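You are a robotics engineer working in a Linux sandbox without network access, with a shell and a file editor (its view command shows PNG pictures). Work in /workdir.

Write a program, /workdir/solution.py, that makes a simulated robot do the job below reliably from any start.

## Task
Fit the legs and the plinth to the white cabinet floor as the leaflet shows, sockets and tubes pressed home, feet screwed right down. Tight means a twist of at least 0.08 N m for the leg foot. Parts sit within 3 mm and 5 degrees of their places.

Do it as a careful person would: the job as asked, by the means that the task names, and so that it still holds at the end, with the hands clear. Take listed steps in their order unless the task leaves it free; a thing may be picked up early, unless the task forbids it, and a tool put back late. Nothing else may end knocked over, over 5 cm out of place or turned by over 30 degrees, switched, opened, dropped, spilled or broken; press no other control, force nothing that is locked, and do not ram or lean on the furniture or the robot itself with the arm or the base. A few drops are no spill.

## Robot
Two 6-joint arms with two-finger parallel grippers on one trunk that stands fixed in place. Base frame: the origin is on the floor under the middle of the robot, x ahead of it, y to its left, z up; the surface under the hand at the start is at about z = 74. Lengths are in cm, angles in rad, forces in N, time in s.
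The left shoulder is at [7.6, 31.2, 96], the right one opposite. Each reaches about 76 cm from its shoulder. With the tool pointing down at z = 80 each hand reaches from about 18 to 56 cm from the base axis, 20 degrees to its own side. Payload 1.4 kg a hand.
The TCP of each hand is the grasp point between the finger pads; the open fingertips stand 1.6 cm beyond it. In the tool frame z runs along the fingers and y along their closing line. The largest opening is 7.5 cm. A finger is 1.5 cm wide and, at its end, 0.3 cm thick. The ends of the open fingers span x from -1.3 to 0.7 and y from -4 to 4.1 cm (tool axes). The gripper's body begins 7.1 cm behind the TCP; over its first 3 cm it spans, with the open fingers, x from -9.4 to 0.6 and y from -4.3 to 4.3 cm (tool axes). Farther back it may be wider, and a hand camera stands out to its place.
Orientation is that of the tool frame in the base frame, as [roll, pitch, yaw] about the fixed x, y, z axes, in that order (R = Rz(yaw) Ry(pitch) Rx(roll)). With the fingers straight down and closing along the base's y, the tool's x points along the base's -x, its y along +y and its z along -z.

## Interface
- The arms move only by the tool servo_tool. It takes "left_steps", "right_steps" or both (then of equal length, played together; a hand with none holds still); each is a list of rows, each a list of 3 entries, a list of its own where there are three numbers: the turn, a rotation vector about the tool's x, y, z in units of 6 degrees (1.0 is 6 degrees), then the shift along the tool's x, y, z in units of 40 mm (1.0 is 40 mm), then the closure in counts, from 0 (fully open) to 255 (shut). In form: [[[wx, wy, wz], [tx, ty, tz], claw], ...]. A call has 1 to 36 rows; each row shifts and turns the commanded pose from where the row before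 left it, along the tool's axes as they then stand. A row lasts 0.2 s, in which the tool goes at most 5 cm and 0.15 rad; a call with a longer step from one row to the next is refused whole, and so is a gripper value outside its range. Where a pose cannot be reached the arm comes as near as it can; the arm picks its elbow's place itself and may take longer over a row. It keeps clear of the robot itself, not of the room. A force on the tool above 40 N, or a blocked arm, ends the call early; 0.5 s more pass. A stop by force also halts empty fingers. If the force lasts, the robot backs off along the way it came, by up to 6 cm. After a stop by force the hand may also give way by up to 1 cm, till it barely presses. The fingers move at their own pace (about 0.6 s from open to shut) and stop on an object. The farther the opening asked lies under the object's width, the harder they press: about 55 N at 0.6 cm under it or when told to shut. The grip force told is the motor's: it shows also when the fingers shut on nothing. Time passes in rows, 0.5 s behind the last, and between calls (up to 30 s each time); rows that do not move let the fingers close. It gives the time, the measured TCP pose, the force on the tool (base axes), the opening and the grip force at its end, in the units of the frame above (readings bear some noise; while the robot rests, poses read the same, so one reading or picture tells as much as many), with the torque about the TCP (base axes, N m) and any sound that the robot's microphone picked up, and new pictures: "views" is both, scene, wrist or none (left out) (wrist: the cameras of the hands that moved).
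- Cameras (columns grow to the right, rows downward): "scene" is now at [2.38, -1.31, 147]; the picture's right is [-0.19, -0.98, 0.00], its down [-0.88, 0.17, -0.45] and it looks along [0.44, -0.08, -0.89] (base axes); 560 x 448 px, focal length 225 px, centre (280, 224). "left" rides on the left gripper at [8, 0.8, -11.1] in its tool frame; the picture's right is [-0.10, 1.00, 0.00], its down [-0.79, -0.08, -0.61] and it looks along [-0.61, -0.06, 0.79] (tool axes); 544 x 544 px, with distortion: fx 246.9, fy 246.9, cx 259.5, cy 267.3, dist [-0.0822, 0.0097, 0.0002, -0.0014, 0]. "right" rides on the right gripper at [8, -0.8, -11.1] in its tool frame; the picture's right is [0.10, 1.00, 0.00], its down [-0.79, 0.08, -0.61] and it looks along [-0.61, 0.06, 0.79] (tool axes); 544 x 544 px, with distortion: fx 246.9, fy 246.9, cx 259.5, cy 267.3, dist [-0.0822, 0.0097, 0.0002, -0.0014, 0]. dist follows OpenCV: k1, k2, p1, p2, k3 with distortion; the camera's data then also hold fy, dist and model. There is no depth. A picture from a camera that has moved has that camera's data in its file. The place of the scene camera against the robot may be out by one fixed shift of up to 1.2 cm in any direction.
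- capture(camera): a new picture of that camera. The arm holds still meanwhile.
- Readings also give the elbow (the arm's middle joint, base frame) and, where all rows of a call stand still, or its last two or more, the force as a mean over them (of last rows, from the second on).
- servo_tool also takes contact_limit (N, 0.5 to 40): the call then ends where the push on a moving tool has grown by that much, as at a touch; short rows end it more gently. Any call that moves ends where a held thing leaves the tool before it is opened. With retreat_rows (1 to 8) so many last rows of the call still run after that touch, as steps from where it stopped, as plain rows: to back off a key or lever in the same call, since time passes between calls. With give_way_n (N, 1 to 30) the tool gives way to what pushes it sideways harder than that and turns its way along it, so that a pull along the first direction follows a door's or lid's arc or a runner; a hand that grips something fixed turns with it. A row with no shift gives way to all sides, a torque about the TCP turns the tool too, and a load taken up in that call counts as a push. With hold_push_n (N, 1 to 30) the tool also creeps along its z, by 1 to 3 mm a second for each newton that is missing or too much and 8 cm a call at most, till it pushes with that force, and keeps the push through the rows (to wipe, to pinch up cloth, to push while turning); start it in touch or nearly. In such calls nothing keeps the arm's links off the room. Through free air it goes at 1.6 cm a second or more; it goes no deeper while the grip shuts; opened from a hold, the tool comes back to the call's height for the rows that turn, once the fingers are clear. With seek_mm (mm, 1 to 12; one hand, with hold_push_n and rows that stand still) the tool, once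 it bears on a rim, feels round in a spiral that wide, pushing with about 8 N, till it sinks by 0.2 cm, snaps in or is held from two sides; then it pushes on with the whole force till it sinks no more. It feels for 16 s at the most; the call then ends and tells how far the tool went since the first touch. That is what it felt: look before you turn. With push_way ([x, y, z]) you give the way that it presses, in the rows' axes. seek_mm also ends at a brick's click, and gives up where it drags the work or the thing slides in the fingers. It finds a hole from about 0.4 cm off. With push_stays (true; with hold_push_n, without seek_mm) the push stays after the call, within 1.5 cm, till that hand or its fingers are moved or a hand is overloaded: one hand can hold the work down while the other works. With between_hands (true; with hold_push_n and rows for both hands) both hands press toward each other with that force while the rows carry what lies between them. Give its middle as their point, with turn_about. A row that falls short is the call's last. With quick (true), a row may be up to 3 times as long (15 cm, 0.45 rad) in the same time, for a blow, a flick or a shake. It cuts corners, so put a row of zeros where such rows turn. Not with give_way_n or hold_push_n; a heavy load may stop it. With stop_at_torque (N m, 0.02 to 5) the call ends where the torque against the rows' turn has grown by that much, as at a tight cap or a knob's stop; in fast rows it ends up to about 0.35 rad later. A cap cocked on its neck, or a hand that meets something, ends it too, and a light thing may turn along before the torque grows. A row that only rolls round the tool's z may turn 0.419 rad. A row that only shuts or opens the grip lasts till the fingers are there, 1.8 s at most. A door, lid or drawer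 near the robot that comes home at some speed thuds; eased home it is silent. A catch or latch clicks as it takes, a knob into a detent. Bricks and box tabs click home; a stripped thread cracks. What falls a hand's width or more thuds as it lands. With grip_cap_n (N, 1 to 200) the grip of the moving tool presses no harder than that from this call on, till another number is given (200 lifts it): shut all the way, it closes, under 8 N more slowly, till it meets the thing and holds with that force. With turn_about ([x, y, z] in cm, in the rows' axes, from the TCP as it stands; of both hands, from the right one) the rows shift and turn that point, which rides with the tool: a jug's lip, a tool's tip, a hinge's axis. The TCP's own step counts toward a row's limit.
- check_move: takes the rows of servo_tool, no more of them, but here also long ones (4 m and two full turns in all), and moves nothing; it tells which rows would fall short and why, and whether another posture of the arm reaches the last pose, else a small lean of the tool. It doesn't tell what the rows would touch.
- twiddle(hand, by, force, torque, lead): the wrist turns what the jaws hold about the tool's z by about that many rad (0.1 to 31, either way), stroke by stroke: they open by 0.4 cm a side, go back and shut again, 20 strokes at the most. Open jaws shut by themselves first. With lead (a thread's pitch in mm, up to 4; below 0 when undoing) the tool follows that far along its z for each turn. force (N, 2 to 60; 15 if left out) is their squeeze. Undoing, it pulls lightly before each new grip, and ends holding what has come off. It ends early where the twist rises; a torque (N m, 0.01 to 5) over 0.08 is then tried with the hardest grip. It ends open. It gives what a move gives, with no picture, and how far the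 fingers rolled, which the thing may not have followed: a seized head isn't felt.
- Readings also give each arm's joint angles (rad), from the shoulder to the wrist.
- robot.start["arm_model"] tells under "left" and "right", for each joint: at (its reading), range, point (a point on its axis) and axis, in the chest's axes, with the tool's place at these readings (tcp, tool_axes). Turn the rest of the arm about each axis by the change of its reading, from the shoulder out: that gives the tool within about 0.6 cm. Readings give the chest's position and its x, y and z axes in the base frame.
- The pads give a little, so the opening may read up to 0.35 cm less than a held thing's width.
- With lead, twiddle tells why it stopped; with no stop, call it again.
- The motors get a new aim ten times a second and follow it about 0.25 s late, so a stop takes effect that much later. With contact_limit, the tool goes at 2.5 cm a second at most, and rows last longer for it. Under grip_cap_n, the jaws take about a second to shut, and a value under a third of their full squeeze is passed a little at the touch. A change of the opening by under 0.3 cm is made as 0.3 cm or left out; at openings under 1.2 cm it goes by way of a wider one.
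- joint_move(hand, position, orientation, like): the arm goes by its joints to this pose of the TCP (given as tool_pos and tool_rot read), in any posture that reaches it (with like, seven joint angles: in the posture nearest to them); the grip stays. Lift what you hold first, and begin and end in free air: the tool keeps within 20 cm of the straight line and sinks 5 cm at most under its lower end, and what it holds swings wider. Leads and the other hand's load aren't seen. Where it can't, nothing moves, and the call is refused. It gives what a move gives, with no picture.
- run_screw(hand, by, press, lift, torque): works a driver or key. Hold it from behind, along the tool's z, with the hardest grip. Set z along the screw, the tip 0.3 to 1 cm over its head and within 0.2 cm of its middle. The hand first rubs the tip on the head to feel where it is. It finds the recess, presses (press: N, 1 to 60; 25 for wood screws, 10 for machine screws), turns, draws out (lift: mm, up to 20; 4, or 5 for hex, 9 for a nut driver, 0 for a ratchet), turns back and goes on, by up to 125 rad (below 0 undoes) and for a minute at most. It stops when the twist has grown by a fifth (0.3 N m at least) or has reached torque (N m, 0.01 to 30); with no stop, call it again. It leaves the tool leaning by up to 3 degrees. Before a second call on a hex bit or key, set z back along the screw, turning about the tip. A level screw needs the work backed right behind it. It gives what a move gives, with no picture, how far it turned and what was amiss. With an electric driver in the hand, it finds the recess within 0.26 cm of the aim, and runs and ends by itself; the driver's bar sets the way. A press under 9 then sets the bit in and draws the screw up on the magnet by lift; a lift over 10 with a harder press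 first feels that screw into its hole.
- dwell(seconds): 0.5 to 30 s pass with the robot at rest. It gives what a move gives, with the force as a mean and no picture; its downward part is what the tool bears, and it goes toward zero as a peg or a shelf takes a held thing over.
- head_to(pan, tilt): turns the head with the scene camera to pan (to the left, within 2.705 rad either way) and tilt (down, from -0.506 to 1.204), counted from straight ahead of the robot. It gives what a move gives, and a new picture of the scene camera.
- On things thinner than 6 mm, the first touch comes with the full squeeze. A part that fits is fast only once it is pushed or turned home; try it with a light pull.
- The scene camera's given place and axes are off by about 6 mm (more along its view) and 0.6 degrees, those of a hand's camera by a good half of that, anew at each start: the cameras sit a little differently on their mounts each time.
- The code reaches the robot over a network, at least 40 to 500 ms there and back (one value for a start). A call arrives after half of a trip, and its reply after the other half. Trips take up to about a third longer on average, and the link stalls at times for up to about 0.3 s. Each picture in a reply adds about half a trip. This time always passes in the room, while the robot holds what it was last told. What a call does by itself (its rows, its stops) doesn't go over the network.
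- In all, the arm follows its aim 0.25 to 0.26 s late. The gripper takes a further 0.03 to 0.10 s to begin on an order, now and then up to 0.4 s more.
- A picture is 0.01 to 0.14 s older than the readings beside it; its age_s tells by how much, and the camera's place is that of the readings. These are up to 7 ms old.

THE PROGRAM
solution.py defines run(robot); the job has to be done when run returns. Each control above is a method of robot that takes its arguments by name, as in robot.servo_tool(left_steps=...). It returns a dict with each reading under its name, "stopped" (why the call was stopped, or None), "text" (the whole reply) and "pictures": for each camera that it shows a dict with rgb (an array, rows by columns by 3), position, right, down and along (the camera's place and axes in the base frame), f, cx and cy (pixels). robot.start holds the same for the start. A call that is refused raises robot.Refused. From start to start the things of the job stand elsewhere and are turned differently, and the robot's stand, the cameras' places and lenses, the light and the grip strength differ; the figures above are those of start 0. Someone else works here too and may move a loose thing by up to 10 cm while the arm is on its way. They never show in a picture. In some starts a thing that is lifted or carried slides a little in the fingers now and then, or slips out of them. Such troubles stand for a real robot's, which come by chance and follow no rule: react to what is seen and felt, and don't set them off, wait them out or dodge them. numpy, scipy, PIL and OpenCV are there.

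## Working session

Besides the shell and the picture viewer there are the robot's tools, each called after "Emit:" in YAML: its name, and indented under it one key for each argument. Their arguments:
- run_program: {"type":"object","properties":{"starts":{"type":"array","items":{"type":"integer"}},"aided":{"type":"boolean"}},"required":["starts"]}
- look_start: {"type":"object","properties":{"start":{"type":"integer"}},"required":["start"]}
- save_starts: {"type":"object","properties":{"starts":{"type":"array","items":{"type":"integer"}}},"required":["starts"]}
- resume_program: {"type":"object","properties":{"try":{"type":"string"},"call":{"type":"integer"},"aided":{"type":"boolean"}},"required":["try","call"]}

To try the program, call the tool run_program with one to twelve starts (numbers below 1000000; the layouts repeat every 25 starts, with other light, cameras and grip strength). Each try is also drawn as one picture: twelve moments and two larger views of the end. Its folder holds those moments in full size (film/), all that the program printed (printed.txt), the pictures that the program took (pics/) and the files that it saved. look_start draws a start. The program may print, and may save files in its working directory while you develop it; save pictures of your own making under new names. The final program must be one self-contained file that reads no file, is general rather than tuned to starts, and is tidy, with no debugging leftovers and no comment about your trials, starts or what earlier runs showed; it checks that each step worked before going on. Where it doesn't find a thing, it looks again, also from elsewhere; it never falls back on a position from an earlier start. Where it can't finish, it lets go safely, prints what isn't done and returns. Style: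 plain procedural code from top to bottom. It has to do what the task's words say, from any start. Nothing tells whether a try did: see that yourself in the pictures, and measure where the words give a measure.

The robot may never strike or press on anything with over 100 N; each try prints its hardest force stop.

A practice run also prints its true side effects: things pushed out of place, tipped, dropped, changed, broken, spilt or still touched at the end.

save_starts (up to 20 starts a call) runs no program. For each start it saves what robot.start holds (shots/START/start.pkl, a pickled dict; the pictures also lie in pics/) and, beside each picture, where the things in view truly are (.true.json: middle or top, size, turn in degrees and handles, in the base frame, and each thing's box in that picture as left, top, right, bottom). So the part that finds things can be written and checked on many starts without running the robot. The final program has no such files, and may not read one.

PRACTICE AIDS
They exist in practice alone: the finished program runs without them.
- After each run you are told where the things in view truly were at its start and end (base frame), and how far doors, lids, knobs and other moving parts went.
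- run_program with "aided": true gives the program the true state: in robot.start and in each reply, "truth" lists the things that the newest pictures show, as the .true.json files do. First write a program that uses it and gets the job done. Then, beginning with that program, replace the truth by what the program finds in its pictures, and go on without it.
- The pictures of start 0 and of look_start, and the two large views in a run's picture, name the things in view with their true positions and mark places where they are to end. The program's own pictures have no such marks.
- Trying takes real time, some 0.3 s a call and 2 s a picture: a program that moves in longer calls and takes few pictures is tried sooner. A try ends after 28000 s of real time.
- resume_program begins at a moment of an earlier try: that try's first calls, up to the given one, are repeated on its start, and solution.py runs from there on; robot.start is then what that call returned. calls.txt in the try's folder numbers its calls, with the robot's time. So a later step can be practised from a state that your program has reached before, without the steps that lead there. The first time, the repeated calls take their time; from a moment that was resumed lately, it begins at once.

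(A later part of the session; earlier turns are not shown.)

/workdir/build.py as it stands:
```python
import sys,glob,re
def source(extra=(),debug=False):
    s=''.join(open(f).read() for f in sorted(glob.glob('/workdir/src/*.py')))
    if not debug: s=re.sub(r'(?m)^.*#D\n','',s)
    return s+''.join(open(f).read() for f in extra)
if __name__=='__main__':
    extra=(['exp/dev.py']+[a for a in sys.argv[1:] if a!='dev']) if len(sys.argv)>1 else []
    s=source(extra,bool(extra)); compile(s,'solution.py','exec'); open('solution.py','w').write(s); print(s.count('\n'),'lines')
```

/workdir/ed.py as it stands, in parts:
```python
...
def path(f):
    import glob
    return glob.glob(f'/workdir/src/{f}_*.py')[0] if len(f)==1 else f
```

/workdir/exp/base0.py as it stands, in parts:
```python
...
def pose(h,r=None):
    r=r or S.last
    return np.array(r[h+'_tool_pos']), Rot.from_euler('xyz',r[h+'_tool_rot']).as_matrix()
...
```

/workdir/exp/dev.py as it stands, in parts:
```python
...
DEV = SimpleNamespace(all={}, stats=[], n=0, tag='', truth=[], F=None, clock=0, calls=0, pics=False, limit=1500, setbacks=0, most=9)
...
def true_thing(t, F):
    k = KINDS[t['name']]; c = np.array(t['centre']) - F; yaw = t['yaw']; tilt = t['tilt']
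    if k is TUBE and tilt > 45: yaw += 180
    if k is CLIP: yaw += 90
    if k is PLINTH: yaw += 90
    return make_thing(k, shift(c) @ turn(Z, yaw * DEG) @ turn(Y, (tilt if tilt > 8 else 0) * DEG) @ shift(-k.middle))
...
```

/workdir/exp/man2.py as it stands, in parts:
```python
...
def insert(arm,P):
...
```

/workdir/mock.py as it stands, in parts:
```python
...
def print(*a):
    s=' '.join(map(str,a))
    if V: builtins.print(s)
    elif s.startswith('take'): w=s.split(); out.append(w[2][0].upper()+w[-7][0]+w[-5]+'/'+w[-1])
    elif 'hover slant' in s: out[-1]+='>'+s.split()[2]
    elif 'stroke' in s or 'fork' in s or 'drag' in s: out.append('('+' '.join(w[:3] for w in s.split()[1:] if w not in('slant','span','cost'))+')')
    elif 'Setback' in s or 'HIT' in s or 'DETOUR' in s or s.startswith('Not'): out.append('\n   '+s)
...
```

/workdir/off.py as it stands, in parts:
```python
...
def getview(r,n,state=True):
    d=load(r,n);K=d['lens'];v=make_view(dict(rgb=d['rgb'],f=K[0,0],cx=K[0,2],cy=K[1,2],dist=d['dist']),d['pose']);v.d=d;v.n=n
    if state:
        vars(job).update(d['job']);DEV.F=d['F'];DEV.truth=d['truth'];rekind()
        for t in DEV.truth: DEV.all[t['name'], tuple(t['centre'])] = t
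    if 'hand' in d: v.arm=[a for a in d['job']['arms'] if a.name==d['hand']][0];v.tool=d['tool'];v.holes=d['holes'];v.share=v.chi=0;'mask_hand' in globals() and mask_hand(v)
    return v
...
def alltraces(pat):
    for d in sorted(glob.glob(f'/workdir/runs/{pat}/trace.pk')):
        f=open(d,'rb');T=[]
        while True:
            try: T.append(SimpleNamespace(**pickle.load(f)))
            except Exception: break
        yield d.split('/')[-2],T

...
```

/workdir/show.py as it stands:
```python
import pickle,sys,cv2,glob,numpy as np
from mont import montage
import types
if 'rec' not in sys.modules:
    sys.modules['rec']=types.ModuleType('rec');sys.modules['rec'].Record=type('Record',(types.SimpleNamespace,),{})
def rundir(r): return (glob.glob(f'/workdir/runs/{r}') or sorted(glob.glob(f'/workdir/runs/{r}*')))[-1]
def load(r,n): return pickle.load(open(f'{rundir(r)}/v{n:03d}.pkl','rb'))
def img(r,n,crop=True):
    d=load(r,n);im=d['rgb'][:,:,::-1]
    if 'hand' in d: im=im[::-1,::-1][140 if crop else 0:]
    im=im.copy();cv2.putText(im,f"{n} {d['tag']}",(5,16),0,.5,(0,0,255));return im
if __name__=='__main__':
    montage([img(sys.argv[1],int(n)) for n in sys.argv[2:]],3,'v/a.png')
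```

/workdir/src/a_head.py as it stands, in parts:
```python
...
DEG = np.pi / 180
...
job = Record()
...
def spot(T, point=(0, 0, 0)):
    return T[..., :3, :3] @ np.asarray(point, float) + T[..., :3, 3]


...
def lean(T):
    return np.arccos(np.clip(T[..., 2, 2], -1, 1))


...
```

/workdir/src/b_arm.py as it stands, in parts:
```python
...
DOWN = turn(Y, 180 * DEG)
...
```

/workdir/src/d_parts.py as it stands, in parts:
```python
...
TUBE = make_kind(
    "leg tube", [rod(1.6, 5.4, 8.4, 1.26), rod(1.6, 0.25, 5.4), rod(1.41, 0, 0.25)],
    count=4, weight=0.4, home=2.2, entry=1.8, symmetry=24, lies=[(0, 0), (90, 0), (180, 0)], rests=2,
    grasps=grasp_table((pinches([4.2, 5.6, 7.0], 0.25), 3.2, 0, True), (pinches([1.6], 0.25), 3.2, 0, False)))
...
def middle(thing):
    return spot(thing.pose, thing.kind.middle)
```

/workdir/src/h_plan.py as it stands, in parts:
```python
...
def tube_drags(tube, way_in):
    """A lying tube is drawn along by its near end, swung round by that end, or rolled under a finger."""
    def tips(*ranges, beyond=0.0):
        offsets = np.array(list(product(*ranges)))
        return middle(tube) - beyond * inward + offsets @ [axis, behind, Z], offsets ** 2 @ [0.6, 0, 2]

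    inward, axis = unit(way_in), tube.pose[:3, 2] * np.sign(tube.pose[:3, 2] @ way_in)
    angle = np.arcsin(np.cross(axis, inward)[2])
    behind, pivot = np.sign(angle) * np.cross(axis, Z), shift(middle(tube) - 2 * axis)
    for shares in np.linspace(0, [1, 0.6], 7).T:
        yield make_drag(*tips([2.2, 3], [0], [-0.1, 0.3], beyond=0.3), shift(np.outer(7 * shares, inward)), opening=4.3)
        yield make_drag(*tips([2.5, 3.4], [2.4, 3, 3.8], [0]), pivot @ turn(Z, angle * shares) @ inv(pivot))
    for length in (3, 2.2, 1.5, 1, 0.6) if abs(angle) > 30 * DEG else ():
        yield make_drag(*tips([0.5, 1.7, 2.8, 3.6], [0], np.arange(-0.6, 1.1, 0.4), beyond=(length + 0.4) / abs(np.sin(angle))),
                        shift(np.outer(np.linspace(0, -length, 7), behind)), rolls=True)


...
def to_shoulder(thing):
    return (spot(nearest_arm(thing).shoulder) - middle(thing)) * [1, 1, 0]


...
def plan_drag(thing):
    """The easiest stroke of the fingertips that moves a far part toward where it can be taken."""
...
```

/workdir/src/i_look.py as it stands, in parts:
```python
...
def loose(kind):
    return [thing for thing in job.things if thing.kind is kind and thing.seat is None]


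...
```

```bash
cd /workdir; cat > /tmp/p.py <<'E'
import sys; sys.path.insert(0,'/workdir'); from ed import *
sub('h',"tips([2.5, 3.4], [2.4, 3, 3.8], [0])","tips([1.8, 2.5, 3.2], [2.4, 3, 3.8], [0, 0.4, 0.8])")
E
python3 /tmp/p.py
cat > /tmp/q.py <<'E'
import sys; sys.path.insert(0,'/workdir')
from off import *
for n in (60,110,118,131,138):
    v=getview('036_start32',n)
    L=loose(TUBE)
    T=[true_thing(t,DEV.F) for t in DEV.truth if t['name']=='leg tube' and t['tilt']>45]
    if not T: continue
    t=min(T,key=lambda t:norm(to_shoulder(t)))
    job.things=[x for x in job.things if x not in L]+T
    t0=time.time();p=plan_drag(t)
    tip=spot(p.poses[0],[0,0,1.6]);ax=t.pose[:3,2]*np.sign(t.pose[:3,2]@to_shoulder(t));d=tip-middle(t)
    print(n,middle(t),'cost %.1f'%p.cost,p.rolls,p.opening,'along %.1f behind %.1f z %.1f'%(d@ax,abs(d@np.cross(ax,Z)),d[2]),'slant',lean(p.poses[0]@DOWN)/DEG,'%.1fs'%(time.time()-t0))
E
python3 /tmp/q.py 2>&1| cut -c1-230
```

```text
60 [18.5 26.6  1.6] cost 12.9 False 4.3 along 2.0 behind 0.2 z 0.3 slant 50.00000000000003 0.1s
110 [20.7 32.   1.6] cost 12.8 False 4.3 along 1.9 behind 0.2 z 0.3 slant 55.00000000000002 0.1s
118 [20.6 31.8  1.6] cost 13.6 False 4.3 along 2.0 behind 0.2 z 0.3 slant 55.00000000000002 0.1s
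131 [20.5 31.6  1.6] cost 14.0 False 4.3 along 2.0 behind 0.2 z 0.3 slant 55.00000000000002 0.1s
138 [20.5 31.5  1.6] cost 14.7 False 4.3 along 2.0 behind 0.2 z 0.3 slant 55.00000000000002 0.1s
```

```bash
cd /workdir; cat > /tmp/q.py <<'E'
import sys; sys.path.insert(0,'/workdir')
from off import *
for n in (61,111,119,126,132,139):
    v=getview('036_start32',n)
    t=min(loose(TUBE),key=lambda t:norm(to_shoulder(t)))
    t0=time.time();p=plan_drag(t)
    tip=spot(p.poses[0],[0,0,1.6]);ax=t.pose[:3,2]*np.sign(t.pose[:3,2]@to_shoulder(t));d=tip-middle(t)
    print(n,middle(t),ax,'cost %.1f'%p.cost,p.rolls,p.opening,'along %.1f behind %.1f z %.1f'%(d@ax,abs(d@np.cross(ax,Z)),d[2]),'slant',lean(p.poses[0]@DOWN)/DEG,'%.1fs'%(time.time()-t0), [(x['yaw'],x['centre']) for x in DEV.truth if x['name']=='leg tube' and x['tilt']>45])
E
python3 /tmp/q.py 2>&1| cut -c1-230
```

```text
61 [18.6 26.6  1.6] [-0.81 -0.59  0.  ] cost 20.1 False 0.0 along 1.8 behind 3.8 z 0.8 slant 59.99999999999998 0.2s [(128.0, [73.0, 12.6, 75.6]), (112.0, [80.6, 20.4, 75.6])]
111 [20.8 32.   1.6] [-0.37  0.93 -0.  ] cost 24.3 False 0.0 along 1.8 behind 3.0 z 0.8 slant 55.00000000000001 0.1s [(20.0, [75.2, 18.0, 75.6])]
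119 [20.6 31.6  1.6] [-0.44  0.9   0.  ] cost 24.8 False 0.0 along 1.8 behind 3.0 z 0.8 slant 55.00000000000001 0.1s [(25.0, [75.1, 17.8, 75.6])]
126 [20.6 31.6  1.6] [-0.44  0.9   0.  ] cost 25.2 False 0.0 along 1.8 behind 3.0 z 0.8 slant 55.00000000000001 0.2s [(25.0, [75.1, 17.8, 75.6])]
132 [20.6 31.4  1.6] [-0.44  0.9   0.  ] cost 25.9 False 0.0 along 1.8 behind 3.0 z 0.8 slant 55.000000000000014 0.2s [(26.0, [75.0, 17.6, 75.6])]
139 [20.6 31.4  1.6] [-0.5   0.87  0.  ] cost 26.1 False 0.0 along 1.8 behind 3.8 z 0.8 slant 59.99999999999998 0.2s [(28.0, [75.0, 17.5, 75.6])]
```

```bash
cd /workdir; cp -r src src_bak13; python3 build.py; wc solution.py; python3 -m pyflakes solution.py 2>&1 | head; python3 -c "import solution"; grep -n "DEV\|#D" solution.py | head
```

```text
2551 lines
  2551  16222 123468 solution.py
python3.13: No module named pyflakes
```

Emit:
run_program:
  starts: [100,101,102,103,104,105,106,107,108,109]

```text
start 100: the program ran to its end; ended at 1706 s after 644 calls; force stops 0; side effects: none; picture: runs/037_start100/film.png
truly, at the start (base frame, cm): plinth clip middle [67.3, -37.7, 75.7], turned -117.0 degrees; plinth clip middle [34.7, -61.4, 75.7], turned -113.0 degrees; plinth board middle [49.0, -55.6, 78.9], turned -180.0 degrees; leg socket middle [41.7, 8.3, 75.6], turned 178.0 degrees; leg tube middle [70.8, 8.7, 75.6], turned 13.0 degrees; leg foot middle [72.2, -48.5, 75.7], turned 37.0 degrees; leg socket middle [34.6, 26.9, 75.6], turned 19.0 degrees; leg tube middle [67.5, 18.6, 75.6], turned -112.0 degrees; leg foot middle [56.1, -46.9, 75.7], turned 102.0 degrees; leg socket middle [51.9, 7.0, 75.6], turned -13.0 degrees; leg tube middle [55.0, 23.0, 75.6], turned -106.0 degrees; leg foot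 middle [29.0, -32.9, 75.7], turned -47.0 degrees; leg socket middle [44.9, 24.3, 75.6], turned 9.0 degrees; leg tube middle [54.9, 40.8, 75.6], turned 173.0 degrees; leg foot middle [56.0, -35.0, 75.7], turned 52.0 degrees; cabinet floor middle [49.5, -14.0, 74.9], turned -90.0 degrees
truly, at the end (base frame, cm): plinth clip middle [55.4, -24.4, 79.7], turned -82.0 degrees; plinth clip middle [55.3, -3.3, 79.7], turned -72.0 degrees; plinth board middle [49.0, -55.6, 78.9], turned -180.0 degrees; leg socket middle [54.7, -24.5, 76.4], turned -180.0 degrees; leg tube middle [41.0, -24.6, 80.4], turned -114.0 degrees; leg foot middle [77.7, -52.0, 75.7], turned 72.0 degrees; leg socket middle [41.0, -24.5, 76.5], turned 0.0 degrees; leg tube middle [41.0, -3.5, 80.4], turned -69.0 degrees; leg foot middle [54.7, -3.5, 84.2], turned 122.0 degrees; leg socket middle [54.7, -3.5, 76.5], turned 0.0 degrees; leg tube middle [54.7, -24.5, 80.4], turned -78.0 degrees; leg foot middle [54.7, -24.5, 84.1], turned -145.0 degrees; leg socket middle [41.0, -3.5, 76.4], turned 0.0 degrees; leg tube middle [54.7, -3.5, 80.4], turned 144.0 degrees; leg foot middle [41.0, -24.6, 84.2], turned 64.0 degrees
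Setback with leg foot 4: a move was stopped in row 5 (right hand): the held thing left the tool; the commanded pose is now the measured one
Setback with leg foot 4: there is no leg foot that can be taken
Setback with leg foot 4: there is no leg foot that can be taken
Setback with leg foot 4: there is no leg foot that can be taken
Setback with leg foot 4: there is no leg foot that can be taken
Setback with leg foot 4: there is no leg foot that can be taken
Setback with leg foot 4: there is no leg foot that can be taken
Setback with leg foot 4: there is no leg foot that can be taken
Setback with leg foot 4: there is no leg foot that can be taken
Setback with leg foot 4: there is no leg foot that can be taken
Not done: leg foot 4, plinth board 1

start 101: the program ran to its end; ended at 2043 s after 669 calls; force stops 0; side effects: none; picture: runs/037_start101/film.png
truly, at the start (base frame, cm): plinth clip middle [26.3, -24.5, 75.7], turned 168.0 degrees; plinth clip middle [62.9, -19.6, 75.7], turned 139.0 degrees; plinth board middle [44.0, -40.6, 78.9], turned -180.0 degrees; leg socket middle [34.1, 27.4, 75.6], turned -88.0 degrees; leg tube middle [57.1, 24.6, 75.6], turned 61.0 degrees; leg foot middle [52.3, -27.6, 75.7], turned 95.0 degrees; leg socket middle [33.7, 36.8, 75.6], turned -104.0 degrees; leg tube middle [59.0, 29.6, 75.6], turned 27.0 degrees; leg foot middle [43.5, -51.1, 75.7], turned -95.0 degrees; leg socket middle [45.2, 22.4, 75.6], turned 109.0 degrees; leg tube middle [50.8, 38.2, 75.6], turned 94.0 degrees; leg foot middle [27.0, -14.1, 75.7], turned 9.0 degrees; leg socket middle [42.7, 35.8, 75.6], turned 163.0 degrees; leg tube middle [59.5, 41.7, 75.6], turned 76.0 degrees; leg foot middle [46.3, -26.0, 75.7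], turned -154.0 degrees; cabinet floor middle [44.5, 1.0, 74.9], turned -90.0 degrees
truly, at the end (base frame, cm): plinth clip middle [50.4, 11.5, 79.7], turned -90.0 degrees; plinth clip middle [50.4, -9.5, 79.7], turned -90.0 degrees; plinth board middle [53.6, 1.0, 80.7], turned -90.0 degrees; leg socket middle [35.9, 11.5, 76.5], turned -90.0 degrees; leg tube middle [49.7, -9.5, 80.4], turned -138.0 degrees; leg foot middle [49.7, -9.5, 84.1], turned 24.0 degrees; leg socket middle [36.0, -9.5, 76.5], turned -180.0 degrees; leg tube middle [36.0, -9.5, 80.4], turned -156.0 degrees; leg foot middle [49.6, 11.5, 84.1], turned -55.0 degrees; leg socket middle [49.7, -9.5, 76.4], turned 0.0 degrees; leg tube middle [49.6, 11.5, 80.4], turned -178.0 degrees; leg foot middle [36.0, -9.5, 84.2], turned -3.0 degrees; leg socket middle [49.6, 11.5, 76.4], turned -90.0 degrees; leg tube middle [35.9, 11.5, 80.4], turned -134.0 degrees; leg foot middle [35.9, 11.5, 84.2], turned -165.0 degrees; white swatch middle [32.0, -91.0, 74.9], turned -86.0 degrees
All parts are fitted.

start 102: the program ran to its end; ended at 1969 s after 693 calls; force stops 0; side effects: none; picture: runs/037_start102/film.png
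truly, at the start (base frame, cm): plinth clip middle [68.7, -12.0, 75.7], turned -175.0 degrees; plinth clip middle [66.3, -35.9, 75.7], turned -105.0 degrees; plinth board middle [49.0, -45.6, 78.9], turned -180.0 degrees; leg socket middle [34.6, 23.5, 75.6], turned -11.0 degrees; leg tube middle [53.9, 21.8, 75.6], turned 87.0 degrees; leg foot middle [49.1, -53.1, 75.7], turned 129.0 degrees; leg socket middle [46.4, 38.5, 75.6], turned 142.0 degrees; leg tube middle [66.4, 23.5, 75.6], turned 41.0 degrees; leg foot middle [56.6, -26.5, 75.7], turned -152.0 degrees; leg socket middle [46.9, 16.3, 75.6], turned -14.0 degrees; leg tube middle [60.6, 32.2, 75.6], turned 134.0 degrees; leg foot middle [28.9, -33.8, 75.7], turned 60.0 degrees; leg socket middle [43.3, 28.1, 75.6], turned 3.0 degrees; leg tube middle [65.5, 46.1, 75.6], turned 40.0 degrees; leg foot middle [53.3, -39.3, 75.7], turned -98.0 degrees; cabinet floor middle [49.5, -4.0, 74.9], turned -90.0 degrees
truly, at the end (base frame, cm): plinth clip middle [55.4, 6.5, 79.7], turned -90.0 degrees; plinth clip middle [55.2, -14.5, 79.7], turned -90.0 degrees; plinth board middle [58.4, -4.1, 80.7], turned -90.0 degrees; leg socket middle [54.6, -14.5, 76.4], turned -90.0 degrees; leg tube middle [54.6, -14.5, 80.4], turned 170.0 degrees; leg foot middle [54.7, 6.5, 84.1], turned 147.0 degrees; leg socket middle [40.9, -14.5, 76.5], turned 0.0 degrees; leg tube middle [40.9, -14.5, 80.4], turned -165.0 degrees; leg foot middle [40.9, 6.5, 84.2], turned -110.0 degrees; leg socket middle [54.7, 6.5, 76.4], turned 0.0 degrees; leg tube middle [41.0, 6.5, 80.4], turned 171.0 degrees; leg foot middle [40.9, -14.5, 84.2], turned 60.0 degrees; leg socket middle [41.0, 6.5, 76.5], turned 0.0 degrees; leg tube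 middle [54.7, 6.5, 80.4], turned 88.0 degrees; leg foot middle [54.6, -14.5, 84.1], turned 95.0 degrees
All parts are fitted.

start 103: the program ran to its end; ended at 2322 s after 872 calls; force stops 0; side effects: none; picture: runs/037_start103/film.png
truly, at the start (base frame, cm): plinth clip middle [54.0, -37.7, 75.7], turned 24.0 degrees; plinth clip middle [61.5, -47.1, 75.7], turned -69.0 degrees; plinth board middle [44.0, -55.6, 78.9], turned -180.0 degrees; leg socket middle [30.3, 10.0, 75.6], turned 58.0 degrees; leg tube middle [62.8, 10.0, 75.6], turned 45.0 degrees; leg foot middle [48.5, -47.2, 75.7], turned -168.0 degrees; leg socket middle [30.4, 19.7, 75.6], turned -94.0 degrees; leg tube middle [54.0, 9.6, 75.6], turned -73.0 degrees; leg foot middle [26.7, -41.8, 75.7], turned -33.0 degrees; leg socket middle [45.6, 13.5, 75.6], turned 176.0 degrees; leg tube middle [57.0, 19.7, 75.6], turned 150.0 degrees; leg foot middle [26.9, -35.1, 75.7], turned 170.0 degrees; leg socket middle [41.1, 24.2, 75.6], turned 96.0 degrees; leg tube middle [43.7, 35.2, 75.6], turned -57.0 degrees; cabinet floor middle [44.5, -14.0, 74.9], turned -90.0 degrees
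truly, at the end (base frame, cm): plinth clip middle [50.4, -24.4, 79.7], turned -90.0 degrees; plinth clip middle [50.4, -3.4, 79.7], turned -90.0 degrees; plinth board middle [53.6, -13.8, 80.7], turned -90.0 degrees; leg socket middle [49.7, -24.5, 76.4], turned 0.0 degrees; leg tube middle [49.7, -3.5, 80.4], turned -149.0 degrees; leg foot middle [49.7, -24.5, 84.1], turned -87.0 degrees; leg socket middle [36.0, -24.5, 76.5], turned -90.0 degrees; leg tube middle [36.0, -3.5, 80.4], turned 169.0 degrees; leg foot middle [36.0, -3.5, 84.2], turned -65.0 degrees; leg socket middle [36.0, -3.5, 76.5], turned -180.0 degrees; leg tube middle [36.0, -24.5, 80.4], turned -114.0 degrees; leg foot middle [36.0, -24.5, 84.2], turned 163.0 degrees; leg socket middle [49.7, -3.5, 76.4], turned 0.0 degrees; leg tube middle [49.7, -24.5, 80.4], turned 170.0 degrees; leg foot middle [49.7, -3.5, 84.1], turned -49.0 degrees
Setback with leg tube 1: the leg tube does not sit right
Setback with leg tube 2: the leg tube has not gone home
Setback with leg tube 3: the leg tube does not sit on its seat
Setback with leg tube 4: the leg tube does not sit on its seat
Setback with leg foot 4: the leg foot is not where it was
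All parts are fitted.

start 104: the program ran to its end; ended at 2028 s after 779 calls; force stops 1, the hardest at 47 N; side effects: none; picture: runs/037_start104/film.png
truly, at the start (base frame, cm): plinth clip middle [58.4, -33.7, 75.7], turned -179.0 degrees; plinth clip middle [53.5, -40.9, 75.7], turned -110.0 degrees; plinth board middle [44.0, -50.6, 78.9], turned -180.0 degrees; leg socket middle [26.6, 5.3, 75.6], turned -78.0 degrees; leg tube middle [60.2, 15.3, 75.6], turned 3.0 degrees; leg foot middle [63.5, -25.7, 75.7], turned 74.0 degrees; leg socket middle [34.0, 19.3, 75.6], turned 22.0 degrees; leg tube middle [53.1, 21.6, 78.2], turned -94.0 degrees; leg foot middle [46.3, -36.4, 75.7], turned -96.0 degrees; leg socket middle [50.2, 13.3, 75.6], turned 157.0 degrees; leg tube middle [53.9, 27.2, 78.2], turned -81.0 degrees; leg foot middle [24.2, -41.9, 75.7], turned 171.0 degrees; leg socket middle [44.7, 22.3, 75.6], turned -95.0 degrees; leg tube middle [39.3, 29.5, 78.2], turned -53.0 degrees; leg foot middle [44.0, -57.2, 75.7], turned 93.0 degrees
truly, at the end (base frame, cm): plinth clip middle [50.4, 1.5, 79.7], turned -90.0 degrees; plinth clip middle [50.3, -19.5, 79.7], turned -90.0 degrees; plinth board middle [53.6, -8.9, 80.7], turned -90.0 degrees; leg socket middle [49.7, -19.5, 76.5], turned -90.0 degrees; leg tube middle [36.0, -19.5, 80.4], turned 60.0 degrees; leg foot middle [49.7, 1.5, 84.2], turned 96.0 degrees; leg socket middle [36.0, -19.5, 76.5], turned 0.0 degrees; leg tube middle [49.7, -19.5, 80.4], turned -127.0 degrees; leg foot middle [36.0, 1.5, 84.2], turned -106.0 degrees; leg socket middle [49.7, 1.5, 76.5], turned 0.0 degrees; leg tube middle [49.7, 1.5, 80.4], turned -138.0 degrees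; leg foot middle [36.0, -19.5, 84.2], turned -177.0 degrees; leg socket middle [36.0, 1.5, 76.5], turned -90.0 degrees; leg tube middle [36.0, 1.5, 80.4], turned -179.0 degrees; leg foot middle [49.7, -19.5, 84.2], turned -177.0 degrees
Setback with leg tube 4: there is no leg tube that can be taken
Setback with plinth clip 2: the plinth clip does not go onto its seat
Setback with plinth board 1: a move was stopped in row 1 (right hand): the force on the tool passed its limit at 47 N (the readings are from after the stop); the commanded pose is now the measured one
All parts are fitted.

start 105: the program ran to its end; ended at 1983 s after 685 calls; force stops 0; side effects: none; picture: runs/037_start105/film.png
truly, at the start (base frame, cm): plinth clip middle [46.8, -32.1, 75.7], turned -156.0 degrees; plinth clip middle [56.6, -40.9, 75.7], turned 79.0 degrees; plinth board middle [44.0, -50.6, 78.9], turned -180.0 degrees; leg socket middle [28.0, 15.8, 75.6], turned -1.0 degrees; leg tube middle [62.7, 14.4, 75.6], turned 20.0 degrees; leg foot middle [62.8, -13.0, 75.7], turned -116.0 degrees; leg socket middle [30.0, 29.9, 75.6], turned -78.0 degrees; leg tube middle [51.5, 19.0, 78.2], turned -106.0 degrees; leg foot middle [29.0, -58.8, 75.7], turned 140.0 degrees; leg socket middle [40.8, 18.1, 75.6], turned 1.0 degrees; leg tube middle [58.7, 22.6, 75.6], turned 133.0 degrees; leg foot middle [27.2, -41.2, 75.7], turned 125.0 degrees; leg socket middle [46.8, 28.9, 75.6], turned -52.0 degrees; leg tube middle [63.4, 31.0, 75.6], turned 150.0 degrees; leg foot middle [38.2, -61.6, 75.7], turned 57.0 degrees; cabinet floor middle [44.5, -9.0, 74.9], turned -90.0 degrees
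truly, at the end (base frame, cm): plinth clip middle [50.3, -19.5, 79.7], turned -90.0 degrees; plinth clip middle [50.4, 1.5, 79.7], turned -89.0 degrees; plinth board middle [53.5, -8.9, 80.7], turned -90.0 degrees; leg socket middle [49.7, -19.5, 76.4], turned 180.0 degrees; leg tube middle [49.7, 1.5, 80.4], turned 75.0 degrees; leg foot middle [36.0, -19.5, 84.2], turned -116.0 degrees; leg socket middle [36.0, 1.5, 76.5], turned -90.0 degrees; leg tube middle [49.7, -19.5, 80.4], turned -109.0 degrees; leg foot middle [49.7, 1.5, 84.1], turned 148.0 degrees; leg socket middle [49.7, 1.5, 76.4], turned 0.0 degrees; leg tube middle [36.0, -19.5, 80.4], turned -131.0 degrees; leg foot middle [36.0, 1.5, 84.2], turned -15.0 degrees; leg socket middle [36.0, -19.5, 76.5], turned 180.0 degrees; leg tube middle [36.0, 1.5, 80.4], turned -69.0 degrees; leg foot middle [49.7, -19.5, 84.1], turned 127.0 degrees
Setback with leg tube 3: the leg tube is not where it was
All parts are fitted.

start 106: the program ran to its end; ended at 2327 s after 791 calls; force stops 0; side effects: none; picture: runs/037_start106/film.png
truly, at the start (base frame, cm): plinth clip middle [50.2, -40.6, 75.7], turned 76.0 degrees; plinth clip middle [24.1, -41.0, 75.7], turned 151.0 degrees; plinth board middle [44.0, -55.6, 78.9], turned -180.0 degrees; leg socket middle [30.4, 11.6, 75.6], turned -171.0 degrees; leg tube middle [51.1, 6.3, 75.6], turned -23.0 degrees; leg foot middle [52.0, -48.6, 75.7], turned -127.0 degrees; leg socket middle [29.6, 20.4, 75.6], turned 27.0 degrees; leg tube middle [72.3, 5.2, 75.6], turned 165.0 degrees; leg foot middle [43.1, -65.6, 75.7], turned 130.0 degrees; leg socket middle [40.0, 8.8, 75.6], turned -107.0 degrees; leg tube middle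 [64.2, 19.4, 75.6], turned -59.0 degrees; leg foot middle [37.5, -51.0, 76.0], turned 3.0 degrees; leg socket middle [39.3, 21.4, 75.6], turned -8.0 degrees; leg tube middle [49.1, 20.2, 75.6], turned 171.0 degrees; leg foot middle [26.2, -32.1, 75.7], turned -58.0 degrees; cabinet floor middle [44.5, -14.0, 74.9], turned -90.0 degrees
truly, at the end (base frame, cm): plinth clip middle [50.3, -3.5, 79.7], turned -92.0 degrees; plinth clip middle [50.2, -24.6, 79.7], turned -89.0 degrees; plinth board middle [44.0, -55.6, 78.9], turned -180.0 degrees; leg socket middle [49.7, -24.6, 76.5], turned 0.0 degrees; leg tube middle [49.7, -24.6, 80.4], turned -105.0 degrees; leg foot middle [49.7, -24.6, 84.2], turned -101.0 degrees; leg socket middle [36.0, -24.6, 76.5], turned 0.0 degrees; leg tube middle [36.0, -3.6, 80.4], turned -46.0 degrees; leg foot middle [49.7, -3.5, 84.2], turned 133.0 degrees; leg socket middle [49.7, -3.5, 76.5], turned 90.0 degrees; leg tube middle [49.7, -3.5, 80.4], turned -150.0 degrees; leg foot middle [35.8, -3.0, 85.6], turned -162.0 degrees; leg socket middle [36.0, -3.6, 76.4], turned 0.0 degrees; leg tube middle [36.0, -24.6, 80.4], turned -114.0 degrees; leg foot middle [36.0, -24.7, 84.2], turned -71.0 degrees
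Setback with leg foot 4: the leg foot does not sit on its seat
Setback with leg foot 4: there is no leg foot that can be taken
Setback with leg foot 4: there is no leg foot that can be taken
Setback with leg foot 4: there is no leg foot that can be taken
Setback with leg foot 4: there is no leg foot that can be taken
Setback with leg foot 4: there is no leg foot that can be taken
Setback with leg foot 4: there is no leg foot that can be taken
Setback with leg foot 4: there is no leg foot that can be taken
Setback with leg foot 4: there is no leg foot that can be taken
Setback with leg foot 4: there is no leg foot that can be taken
Not done: leg foot 4, plinth board 1

start 107: the program ran to its end; ended at 3133 s after 1123 calls; force stops 0; side effects: none; picture: runs/037_start107/film.png
truly, at the start (base frame, cm): plinth clip middle [55.3, -69.0, 75.7], turned 0.0 degrees; plinth clip middle [74.2, -49.5, 75.7], turned -155.0 degrees; plinth board middle [54.0, -55.6, 78.9], turned -180.0 degrees; leg socket middle [38.0, 13.6, 75.6], turned 56.0 degrees; leg tube middle [74.5, 10.4, 75.6], turned -141.0 degrees; leg foot middle [61.0, -42.5, 75.7], turned 86.0 degrees; leg socket middle [45.7, 30.8, 75.6], turned -40.0 degrees; leg tube middle [63.6, 10.8, 75.6], turned 154.0 degrees; leg foot middle [38.3, -33.3, 75.7], turned -8.0 degrees; leg socket middle [48.1, 9.1, 75.6], turned -107.0 degrees; leg tube middle [80.6, 20.4, 75.6], turned 112.0 degrees; leg foot middle [36.5, -17.1, 75.7], turned -10.0 degrees; leg socket middle [47.2, 20.3, 75.6], turned -93.0 degrees; leg tube middle [56.5, 29.7, 75.6], turned 178.0 degrees; leg foot middle [36.1, -47.5, 75.7], turned -141.0 degrees
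truly, at the end (base frame, cm): plinth clip middle [60.3, -24.5, 79.7], turned -90.0 degrees; plinth clip middle [60.3, -3.5, 79.7], turned -90.0 degrees; plinth board middle [63.5, -14.1, 80.7], turned -90.0 degrees; leg socket middle [59.7, -24.5, 76.5], turned 0.0 degrees; leg tube middle [46.0, -24.5, 80.4], turned 45.0 degrees; leg foot middle [46.0, -3.4, 84.2], turned 87.0 degrees; leg socket middle [46.0, -3.5, 76.5], turned 180.0 degrees; leg tube middle [59.7, -3.5, 80.4], turned 126.0 degrees; leg foot middle [46.0, -24.5, 84.1], turned 76.0 degrees; leg socket middle [59.7, -3.5, 76.5], turned -90.0 degrees; leg tube middle [46.0, -3.4, 80.4], turned 77.0 degrees; leg foot middle [59.7, -3.5, 84.2], turned 13.0 degrees; leg socket middle [46.0, -24.5, 76.4], turned 180.0 degrees; leg tube middle [59.6, -24.5, 80.4], turned 110.0 degrees; leg foot middle [59.6, -24.5, 84.2], turned -133.0 degrees
Setback with leg socket 3: the fingers missed the leg socket
All parts are fitted.

start 108: the program ran to its end; ended at 120 s after 45 calls; force stops 0; side effects: none; picture: runs/037_start108/film.png
truly, at the start (base frame, cm): plinth clip middle [63.1, -35.3, 75.7], turned 90.0 degrees; plinth clip middle [62.9, -26.3, 75.7], turned 127.0 degrees; plinth board middle [44.0, -45.6, 78.9], turned -180.0 degrees; leg socket middle [29.8, 17.3, 75.6], turned 36.0 degrees; leg tube middle [66.0, 16.1, 75.6], turned -74.0 degrees; leg foot middle [47.0, -39.8, 75.7], turned 53.0 degrees; leg socket middle [31.1, 31.5, 75.6], turned -39.0 degrees; leg tube middle [56.4, 22.4, 75.6], turned 90.0 degrees; leg foot middle [26.0, -24.4, 75.7], turned -161.0 degrees; leg socket middle [40.8, 15.6, 75.6], turned 10.0 degrees; leg tube middle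 [43.0, 24.6, 75.6], turned 27.0 degrees; leg foot middle [32.9, -41.7, 75.7], turned -25.0 degrees; leg socket middle [44.6, 40.6, 75.6], turned 50.0 degrees; leg tube middle [55.0, 31.7, 75.6], turned -173.0 degrees; leg foot middle [59.9, -52.2, 75.7], turned 155.0 degrees; cabinet floor middle [44.5, -4.0, 74.9], turned -90.0 degrees
truly, at the end (base frame, cm): plinth clip middle [63.1, -35.3, 75.7], turned 90.0 degrees; plinth clip middle [62.9, -26.3, 75.7], turned 127.0 degrees; plinth board middle [44.0, -45.6, 78.9], turned -180.0 degrees; leg socket middle [29.8, 17.3, 75.6], turned 36.0 degrees; leg tube middle [66.0, 16.1, 75.6], turned -74.0 degrees; leg foot middle [47.0, -39.8, 75.7], turned 53.0 degrees; leg socket middle [31.1, 31.5, 75.6], turned -39.0 degrees; leg tube middle [56.4, 22.4, 75.6], turned 90.0 degrees; leg foot middle [26.0, -24.4, 75.7], turned -161.0 degrees; leg socket middle [40.8, 15.6, 75.6], turned 10.0 degrees; leg tube middle [43.0, 24.6, 75.6], turned 27.0 degrees; leg foot middle [32.9, -41.7, 75.7], turned -25.0 degrees; leg socket middle [44.6, 40.6, 75.6], turned 50.0 degrees; leg tube middle [55.0, 31.7, 75.6], turned -173.0 degrees; leg foot middle [59.9, -52.2, 75.7], turned 155.0 degrees
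Setback in looking round: the left hand's camera does not find the floor's holes
Setback in looking round: the left hand's camera does not find the floor's holes
Setback in looking round: the left hand's camera does not find the floor's holes
Not done: no part is fitted.

start 109: the program ran to its end; ended at 1738 s after 636 calls; force stops 1, the hardest at 56 N; side effects: none; picture: runs/037_start109/film.png
truly, at the start (base frame, cm): plinth clip middle [65.4, -40.3, 75.7], turned 51.0 degrees; plinth clip middle [44.6, -41.8, 75.7], turned 25.0 degrees; plinth board middle [39.0, -55.6, 78.9], turned -180.0 degrees; leg socket middle [28.3, 13.4, 75.6], turned -162.0 degrees; leg tube middle [51.8, 9.6, 78.2], turned -71.0 degrees; leg foot middle [34.5, -32.7, 75.7], turned 150.0 degrees; leg socket middle [28.0, 26.4, 75.6], turned 20.0 degrees; leg tube middle [47.8, 15.1, 78.2], turned -90.0 degrees; leg foot middle [35.4, -46.4, 76.5], turned -90.0 degrees; leg socket middle [37.7, 9.9, 75.6], turned 56.0 degrees; leg tube middle [48.1, 24.1, 75.6], turned -116.0 degrees; leg foot middle [22.1, -30.9, 75.7], turned 22.0 degrees; leg socket middle [38.8, 26.2, 75.6], turned -65.0 degrees; leg tube middle [34.5, 36.4, 75.6], turned -42.0 degrees; leg foot middle [27.6, -46.4, 76.5], turned -90.0 degrees; cabinet floor middle [39.5, -14.0, 74.9], turned -90.0 degrees
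truly, at the end (base frame, cm): plinth clip middle [45.2, -3.5, 79.7], turned -89.0 degrees; plinth clip middle [45.2, -24.5, 79.7], turned -89.0 degrees; plinth board middle [48.4, -13.9, 80.7], turned -90.0 degrees; leg socket middle [44.6, -24.5, 76.4], turned 0.0 degrees; leg tube middle [44.6, -24.5, 80.4], turned -63.0 degrees; leg foot middle [44.6, -24.5, 84.1], turned 118.0 degrees; leg socket middle [31.0, -3.5, 76.5], turned 0.0 degrees; leg tube middle [44.6, -3.5, 80.4], turned 59.0 degrees; leg foot middle [30.9, -24.5, 84.2], turned -78.0 degrees; leg socket middle [30.9, -24.5, 76.5], turned 90.0 degrees; leg tube middle [31.0, -3.5, 80.4], turned 61.0 degrees; leg foot middle [44.6, -3.5, 84.2], turned 34.0 degrees; leg socket middle [44.7, -3.5, 76.5], turned 90.0 degrees; leg tube middle [30.9, -24.5, 80.4], turned 119.0 degrees; leg foot middle [31.0, -3.5, 84.2], turned -102.0 degrees
Setback with plinth clip 2: a move was stopped in row 11 (right hand): the force on the tool passed its limit at 56 N (the readings are from after the stop); the commanded pose is now the measured one
All parts are fitted.
```

```bash
cd /workdir; ls runs/037_start108 runs/037_start108/pics | head -70; cat runs/037_start108/calls.txt | cut -c1-120 | head -50
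```

```text
runs/037_start108:
calls.txt
film
film.png
pics
printed.txt
solution.py

runs/037_start108/pics:
000_left.json
000_left.png
000_right.json
000_right.png
000_scene.json
000_scene.png
004_scene.json
004_scene.png
006_scene.json
006_scene.png
007_scene.json
007_scene.png
008_left.json
008_left.png
010_left.json
010_left.png
011_left.json
011_left.png
013_left.json
013_left.png
014_left.json
014_left.png
016_left.json
016_left.png
017_left.json
017_left.png
024_scene.json
024_scene.png
026_scene.json
026_scene.png
027_scene.json
027_scene.png
028_left.json
028_left.png
030_left.json
030_left.png
031_left.json
031_left.png
033_left.json
033_left.png
034_left.json
034_left.png
036_left.json
036_left.png
037_left.json
037_left.png
044_scene.json
044_scene.png
046_scene.json
046_scene.png
047_scene.json
047_scene.png
048_left.json
048_left.png
050_left.json
050_left.png
051_left.json
051_left.png
053_left.json
053_left.png
054_left.json
1 3.6 s servo_tool
2 6.6 s servo_tool
3 7.7 s head_to
4 8.9 s dwell
5 9.0 s capture
6 9.4 s capture
7 15.4 s servo_tool
8 18.7 s servo_tool
9 23.8 s servo_tool
10 27.3 s servo_tool
11 30.2 s servo_tool
12 32.7 s servo_tool
13 36.0 s servo_tool
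14 37.5 s servo_tool
15 42.9 s servo_tool
16 44.1 s servo_tool
17 45.3 s servo_tool
18 46.4 s head_to
19 47.6 s dwell
20 47.7 s capture
21 48.1 s capture
22 53.8 s servo_tool
23 57.1 s servo_tool
24 62.4 s servo_tool
25 65.9 s servo_tool
26 68.9 s servo_tool
27 71.4 s servo_tool
28 74.7 s servo_tool
29 76.2 s servo_tool
30 81.6 s servo_tool
31 82.8 s servo_tool
32 84.0 s servo_tool
33 85.1 s head_to
34 86.3 s dwell
35 86.4 s capture
36 86.7 s capture
37 92.7 s servo_tool
38 96.0 s servo_tool
39 101.1 s servo_tool
40 104.6 s servo_tool
41 107.5 s servo_tool
42 110.0 s servo_tool
43 113.3 s servo_tool
44 114.8 s servo_tool
45 120.2 s servo_tool
```

```bash
cd /workdir; cat src/e_camera.py
```

```text
# ---------------------------------------------------------------- cameras

SURE_HOLES = 6


def make_view(picture, pose):
    lens = np.array([[picture["f"], 0, picture["cx"]],
                     [0, picture.get("fy", picture["f"]), picture["cy"]], [0, 0, 1]])
    rgb = np.asarray(picture["rgb"], np.uint8)
    return Record(rgb=rgb, smooth=np.uint16(cv2.GaussianBlur(rgb * np.float32(256), (0, 0), 0.6)),
                  free=np.pad(np.ones_like(rgb[6:, 6:, 0]), 3), pose=pose, arm=None, lens=lens,
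                  dist=np.asarray(picture.get("dist", np.zeros(5)), float))


def project(view, points, pose=None):
    """Pixels of points; those behind the camera or far outside its field land far off."""
    pose = view.pose if pose is None else pose
    local = (points - spot(pose)) @ pose[:3, :3]
    x, y = np.moveaxis(np.clip(local[..., :2] / np.maximum(local[..., 2:], 1e-3), -3, 3), -1, 0)
    k1, k2, p1, p2, k3 = view.dist
    r2 = x * x + y * y
    radial = 1 + r2 * (k1 + r2 * (k2 + r2 * k3))
    bent = np.stack([x * radial + 2 * p1 * x * y + p2 * (r2 + 2 * x * x),
                     y * radial + 2 * p2 * x * y + p1 * (r2 + 2 * y * y)], -1)
    return bent * np.diag(view.lens)[:2] + view.lens[:2, 2]


def rays(view, pixels):
    flat = cv2.undistortPointsIter(np.array(pixels, float).reshape(-1, 1, 2), view.lens, view.dist,
                                   None, None, (cv2.TERM_CRITERIA_COUNT, 20, 0))[:, 0]
    return unit(np.c_[flat, np.ones(len(flat))]) @ view.pose[:3, :3].T


def sample(image, pixels):
    """Values of an image at pixels given as (rows, columns, 2); zero outside it."""
    return cv2.remap(image, np.ascontiguousarray(pixels, np.float32), None, cv2.INTER_LINEAR)


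def colours_at(view, pixels):
    return sample(view.smooth, pixels) / np.float32(256)


def plane_grid(xs, ys, z):
    return np.stack(np.broadcast_arrays(xs[:, None], ys[None], z), -1)


def warmth(rgb):
    """High on wood, about zero on white, grey and black, whatever the shade."""
    return (rgb[..., 0] - rgb[..., 2]) / (rgb[..., 0] + rgb[..., 2] + 10)


def find_floor(view):
    """The pose of the cabinet floor in the base frame: a white board with wood all round."""
    cell = 0.25
    grid = plane_grid(np.arange(10, 95, cell), np.arange(-60, 60, cell), TABLE_HEIGHT + FLOOR_TOP)
    top = sample(np.float32(view.rgb), project(view, grid))
    white = np.log(top[..., 2] + 10) - 3 * warmth(top)
    around = plane_grid(np.arange(-80, 81) * cell, np.arange(-80, 81) * cell, 0)
    best = (0.35, None)
    for yaw in np.arange(-20, 20.1, 0.5) * DEG:
        outside = (abs(apply(turn(Z, -yaw), around))[..., :2] - FLOOR_HALF).max(-1)
        pattern = (np.clip(-outside / 0.3, -1, 1) * (abs(outside) < 2.5)).astype(np.float32)
        band = (abs(outside) < 2.5).astype(np.float32)
        pattern -= band * pattern.sum() / band.sum()
        match = cv2.matchTemplate(white, pattern / (band.sum() / 2), cv2.TM_CCORR)
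        _, score, _, (j, i) = cv2.minMaxLoc(match)
        if score > best[0]:
            best = (score, shift(grid[i + 80, j + 80] - FLOOR_TOP * Z) @ turn(Z, yaw))
    return best[1]


def dark_dots(view):
    """Middles and areas of the small dark dots on white."""
    smooth = cv2.GaussianBlur(np.float32(view.rgb), (0, 0), 0.8)
    grey = smooth.mean(2)
    ground = cv2.morphologyEx(grey, cv2.MORPH_CLOSE, np.ones((31, 31)))
    shade = grey / (ground + 1)
    count, labels, stats, _ = cv2.connectedComponentsWithStats((shade < 0.7).astype(np.uint8))
    dots = []
    for label in range(1, count):
        x, y, w, h, area = stats[label]
        if not 6 <= area <= 900 or area < 0.45 * w * h or min(x, y) < 4 or max(x + w, y + h) > len(grey) - 4:
            continue
        box = np.s_[y - 4:y + h + 4, x - 4:x + w + 4]
        dot = cv2.dilate((labels[box] == label).astype(np.uint8), np.ones((3, 3)))
        ring = cv2.dilate(dot, np.ones((5, 5))) > cv2.dilate(dot, np.ones((3, 3)))
        level = np.median(grey[box][ring])
        if level < 60 or grey[box][ring].min() < 0.82 * level or warmth(smooth[box][ring].mean(0)) > 0.13:
            continue
        weight = np.clip((0.9 - grey[box] / level) / 0.35, 0, 1) * dot
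        rows, columns = np.mgrid[box]
        if weight.sum() > 3:
            dots.append([np.average(columns, weights=weight), np.average(rows, weights=weight), area])
    return np.array(dots).reshape(-1, 3)


def match_holes(view, slack):
    """Pair dots with the floor's holes; the camera may point off by slack."""
    dots = dark_dots(view)
    if len(dots) < 2:
        return dots[:0, :2], HOLES[:0]
    seen = rays(view, dots[:, :2])
    far = norm(HOLES - spot(view.pose), axis=1)
    expected = unit(HOLES - spot(view.pose))
    sides = [project(view, HOLES + HOLE_RADIUS * d) - project(view, HOLES) for d in (X, Y)]
    areas = np.pi * abs(sides[0][:, 0] * sides[1][:, 1] - sides[0][:, 1] * sides[1][:, 0])
    alike = abs(np.log((dots[:, 2:] + 8) / (1.15 * areas + 8))) < 0.4 + 2 * slack
    i, j = np.nonzero(alike & (norm(seen[:, None] - expected, axis=2) < slack))
    if not len(i):
        return dots[:0, :2], HOLES[:0]
    rolls = np.linspace(-0.5, 0.5, 7)[:, None] * slack
    turns = (turn(expected[j], rolls) @ turn(np.cross(seen[i], expected[j]))).reshape(-1, 4, 4)
    misses = norm(apply(turns, seen)[:, :, None] - expected, axis=3) * far + 99 * ~alike
    reach = min(0.3 + 8 * slack, 1.8)
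    misses = misses[np.maximum(0, 1 - misses.min(1) / reach).sum(1).argmax()]
    found = misses.min(0) < reach
    return dots[misses.argmin(0)[found], :2], HOLES[found]


def step_by_holes(view, doubt):
    """The step that brings a view onto the holes it shows, and the doubt that is left."""
    slack = 0.02 + 2 * np.sqrt(np.trace(doubt[3:, 3:]) + np.trace(doubt[:3, :3]) / 400)
    pixels, holes = match_holes(view, slack)
    while len(holes) >= (9 if slack > 0.15 else 2):
        step = np.zeros(6)
        for _ in range(4):
            miss, slope = jacobian(
                lambda s: (project(view, holes, nudged(view.pose, s)) - pixels).ravel() / 0.3, step)
            known = slope.T @ slope + inv(doubt)
            step -= np.linalg.solve(known, slope.T @ miss + inv(doubt) @ step)
        miss = norm(miss.reshape(-1, 2), axis=1)
        if miss.max() < 2.2:
            if len(holes) < SURE_HOLES and step @ inv(doubt) @ step > 10 * len(holes):
                break
            view.holes = len(holes)
            return step, inv(known)
        keep = miss < miss.max()
        pixels, holes = pixels[keep], holes[keep]
    return np.zeros(6), doubt


def step_by_edges(view, doubt):
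    """The step that brings a view onto the edges of the floor and of its fitted parts."""
    fitted = [thing for thing in job.things if thing.seat is not None and thing.kind in (SOCKET, TUBE)]
    edges = np.vstack([seen_edges(view, FLOOR_FACE, np.eye(4))]
                      + [seen_edges(view, thing.kind, thing.pose, [thing]) for thing in fitted])
    edges[:, 6] *= np.minimum(10 / norm(edges[:, :3] - spot(view.pose), axis=1), 0.6)
    steps = 1.5 * np.linalg.cholesky(doubt).T
    amounts, view.share, known = align(view, edges, spot(view.pose), steps)
    if view.share < 0.5:
        return np.zeros(6), doubt
    return -amounts @ steps, steps.T @ inv(known + 1.25 * np.eye(6)) @ steps


def calibrate(arm, view):
    """Refine this view's pose, and the arm's errors, on what it shows of the cabinet floor.

    Where the holes belie what was learnt before, that is put in doubt again.
    """
    told = view.pose
    _, rates = jacobian(lambda e: step_to(told, camera_pose(arm, e)), arm.errors)
    noise = np.diag(np.r_[np.full(3, 0.05), np.full(3, 0.12 * DEG)] ** 2)
    trials = []
    for drift in (ERROR_DRIFT, 0.3 * ERROR_SPREAD):
        unknown, view.holes = arm.doubt + np.diag(drift ** 2), 0
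        doubt = rates @ unknown @ rates.T + noise
        step, left = step_by_holes(view, doubt)
        trials.append((view.holes * (step @ inv(doubt) @ step < 60), unknown, doubt, step, left))
    belied = trials[1][0] >= max(trials[0][0] + 3, SURE_HOLES)
    view.holes, arm.doubt, doubt, step, left = trials[int(belied)]
    view.pose, view.share = nudged(told, step), 0.0
    if belied: print('  BELIED', arm.name, view.holes, mmdeg(step))  #D
    if np.trace(left[3:, 3:]) < DEG ** 2:
        step, left = step_by_edges(view, left)
        view.pose = nudged(view.pose, step)
    step = step_to(told, view.pose)
    view.chi = step @ inv(doubt) @ step  #D
    if step @ inv(doubt) @ step < 60:
        gain = arm.doubt @ rates.T @ inv(doubt)
        arm.errors = arm.errors + gain @ step
        arm.doubt = arm.doubt - gain @ (doubt - left) @ gain.T
        arm.q = true_angles(arm, arm.errors)


def mask_hand(view):
    """Mark the pixels that the fingers and their rails cover."""
    finger = np.array([[0.7, 0, 1.7], [-0.9, 0, 1.7], [-4.5, 0, -2.2], [-7.5, 0, -5], [0.7, 0.3, 1.7],
                       [0.7, 2.4, -5], [0.7, 2.4, -7], [0.7, 0, -7]]) + Y * view.arm.opening / 2
    rails = np.array([[x, y, z] for x, z in [(-9.4, -4), (0.7, -5.8), (0.7, -12)] for y in (-5, 5)])
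    for solid in (finger, finger * [1, -1, 1], rails):
        corners = cv2.convexHull(np.rint(project(view, apply(view.tool, solid))).astype(np.int32))
        cv2.fillConvexPoly(view.free, corners, 0)
        cv2.polylines(view.free, [corners], True, 0, 5)


def hand_view(arm):
    """The picture that came with the last move, or else a new one."""
    if arm.name not in arm.reply["pictures"] or arm.reply is job.robot.start:
        send(arm, [arm.command], picture=True)
    view = make_view(arm.reply["pictures"].pop(arm.name), camera_pose(arm, arm.errors))
    view.arm, view.tool = arm, tool_pose(arm)
    mask_hand(view)
    if arm.load:
        arm.load.pose = load_pose(arm)
    calibrate(arm, view)
    view.tool = view.pose @ inv(nudged(arm.mount, arm.errors[12:18]))
    return view
```

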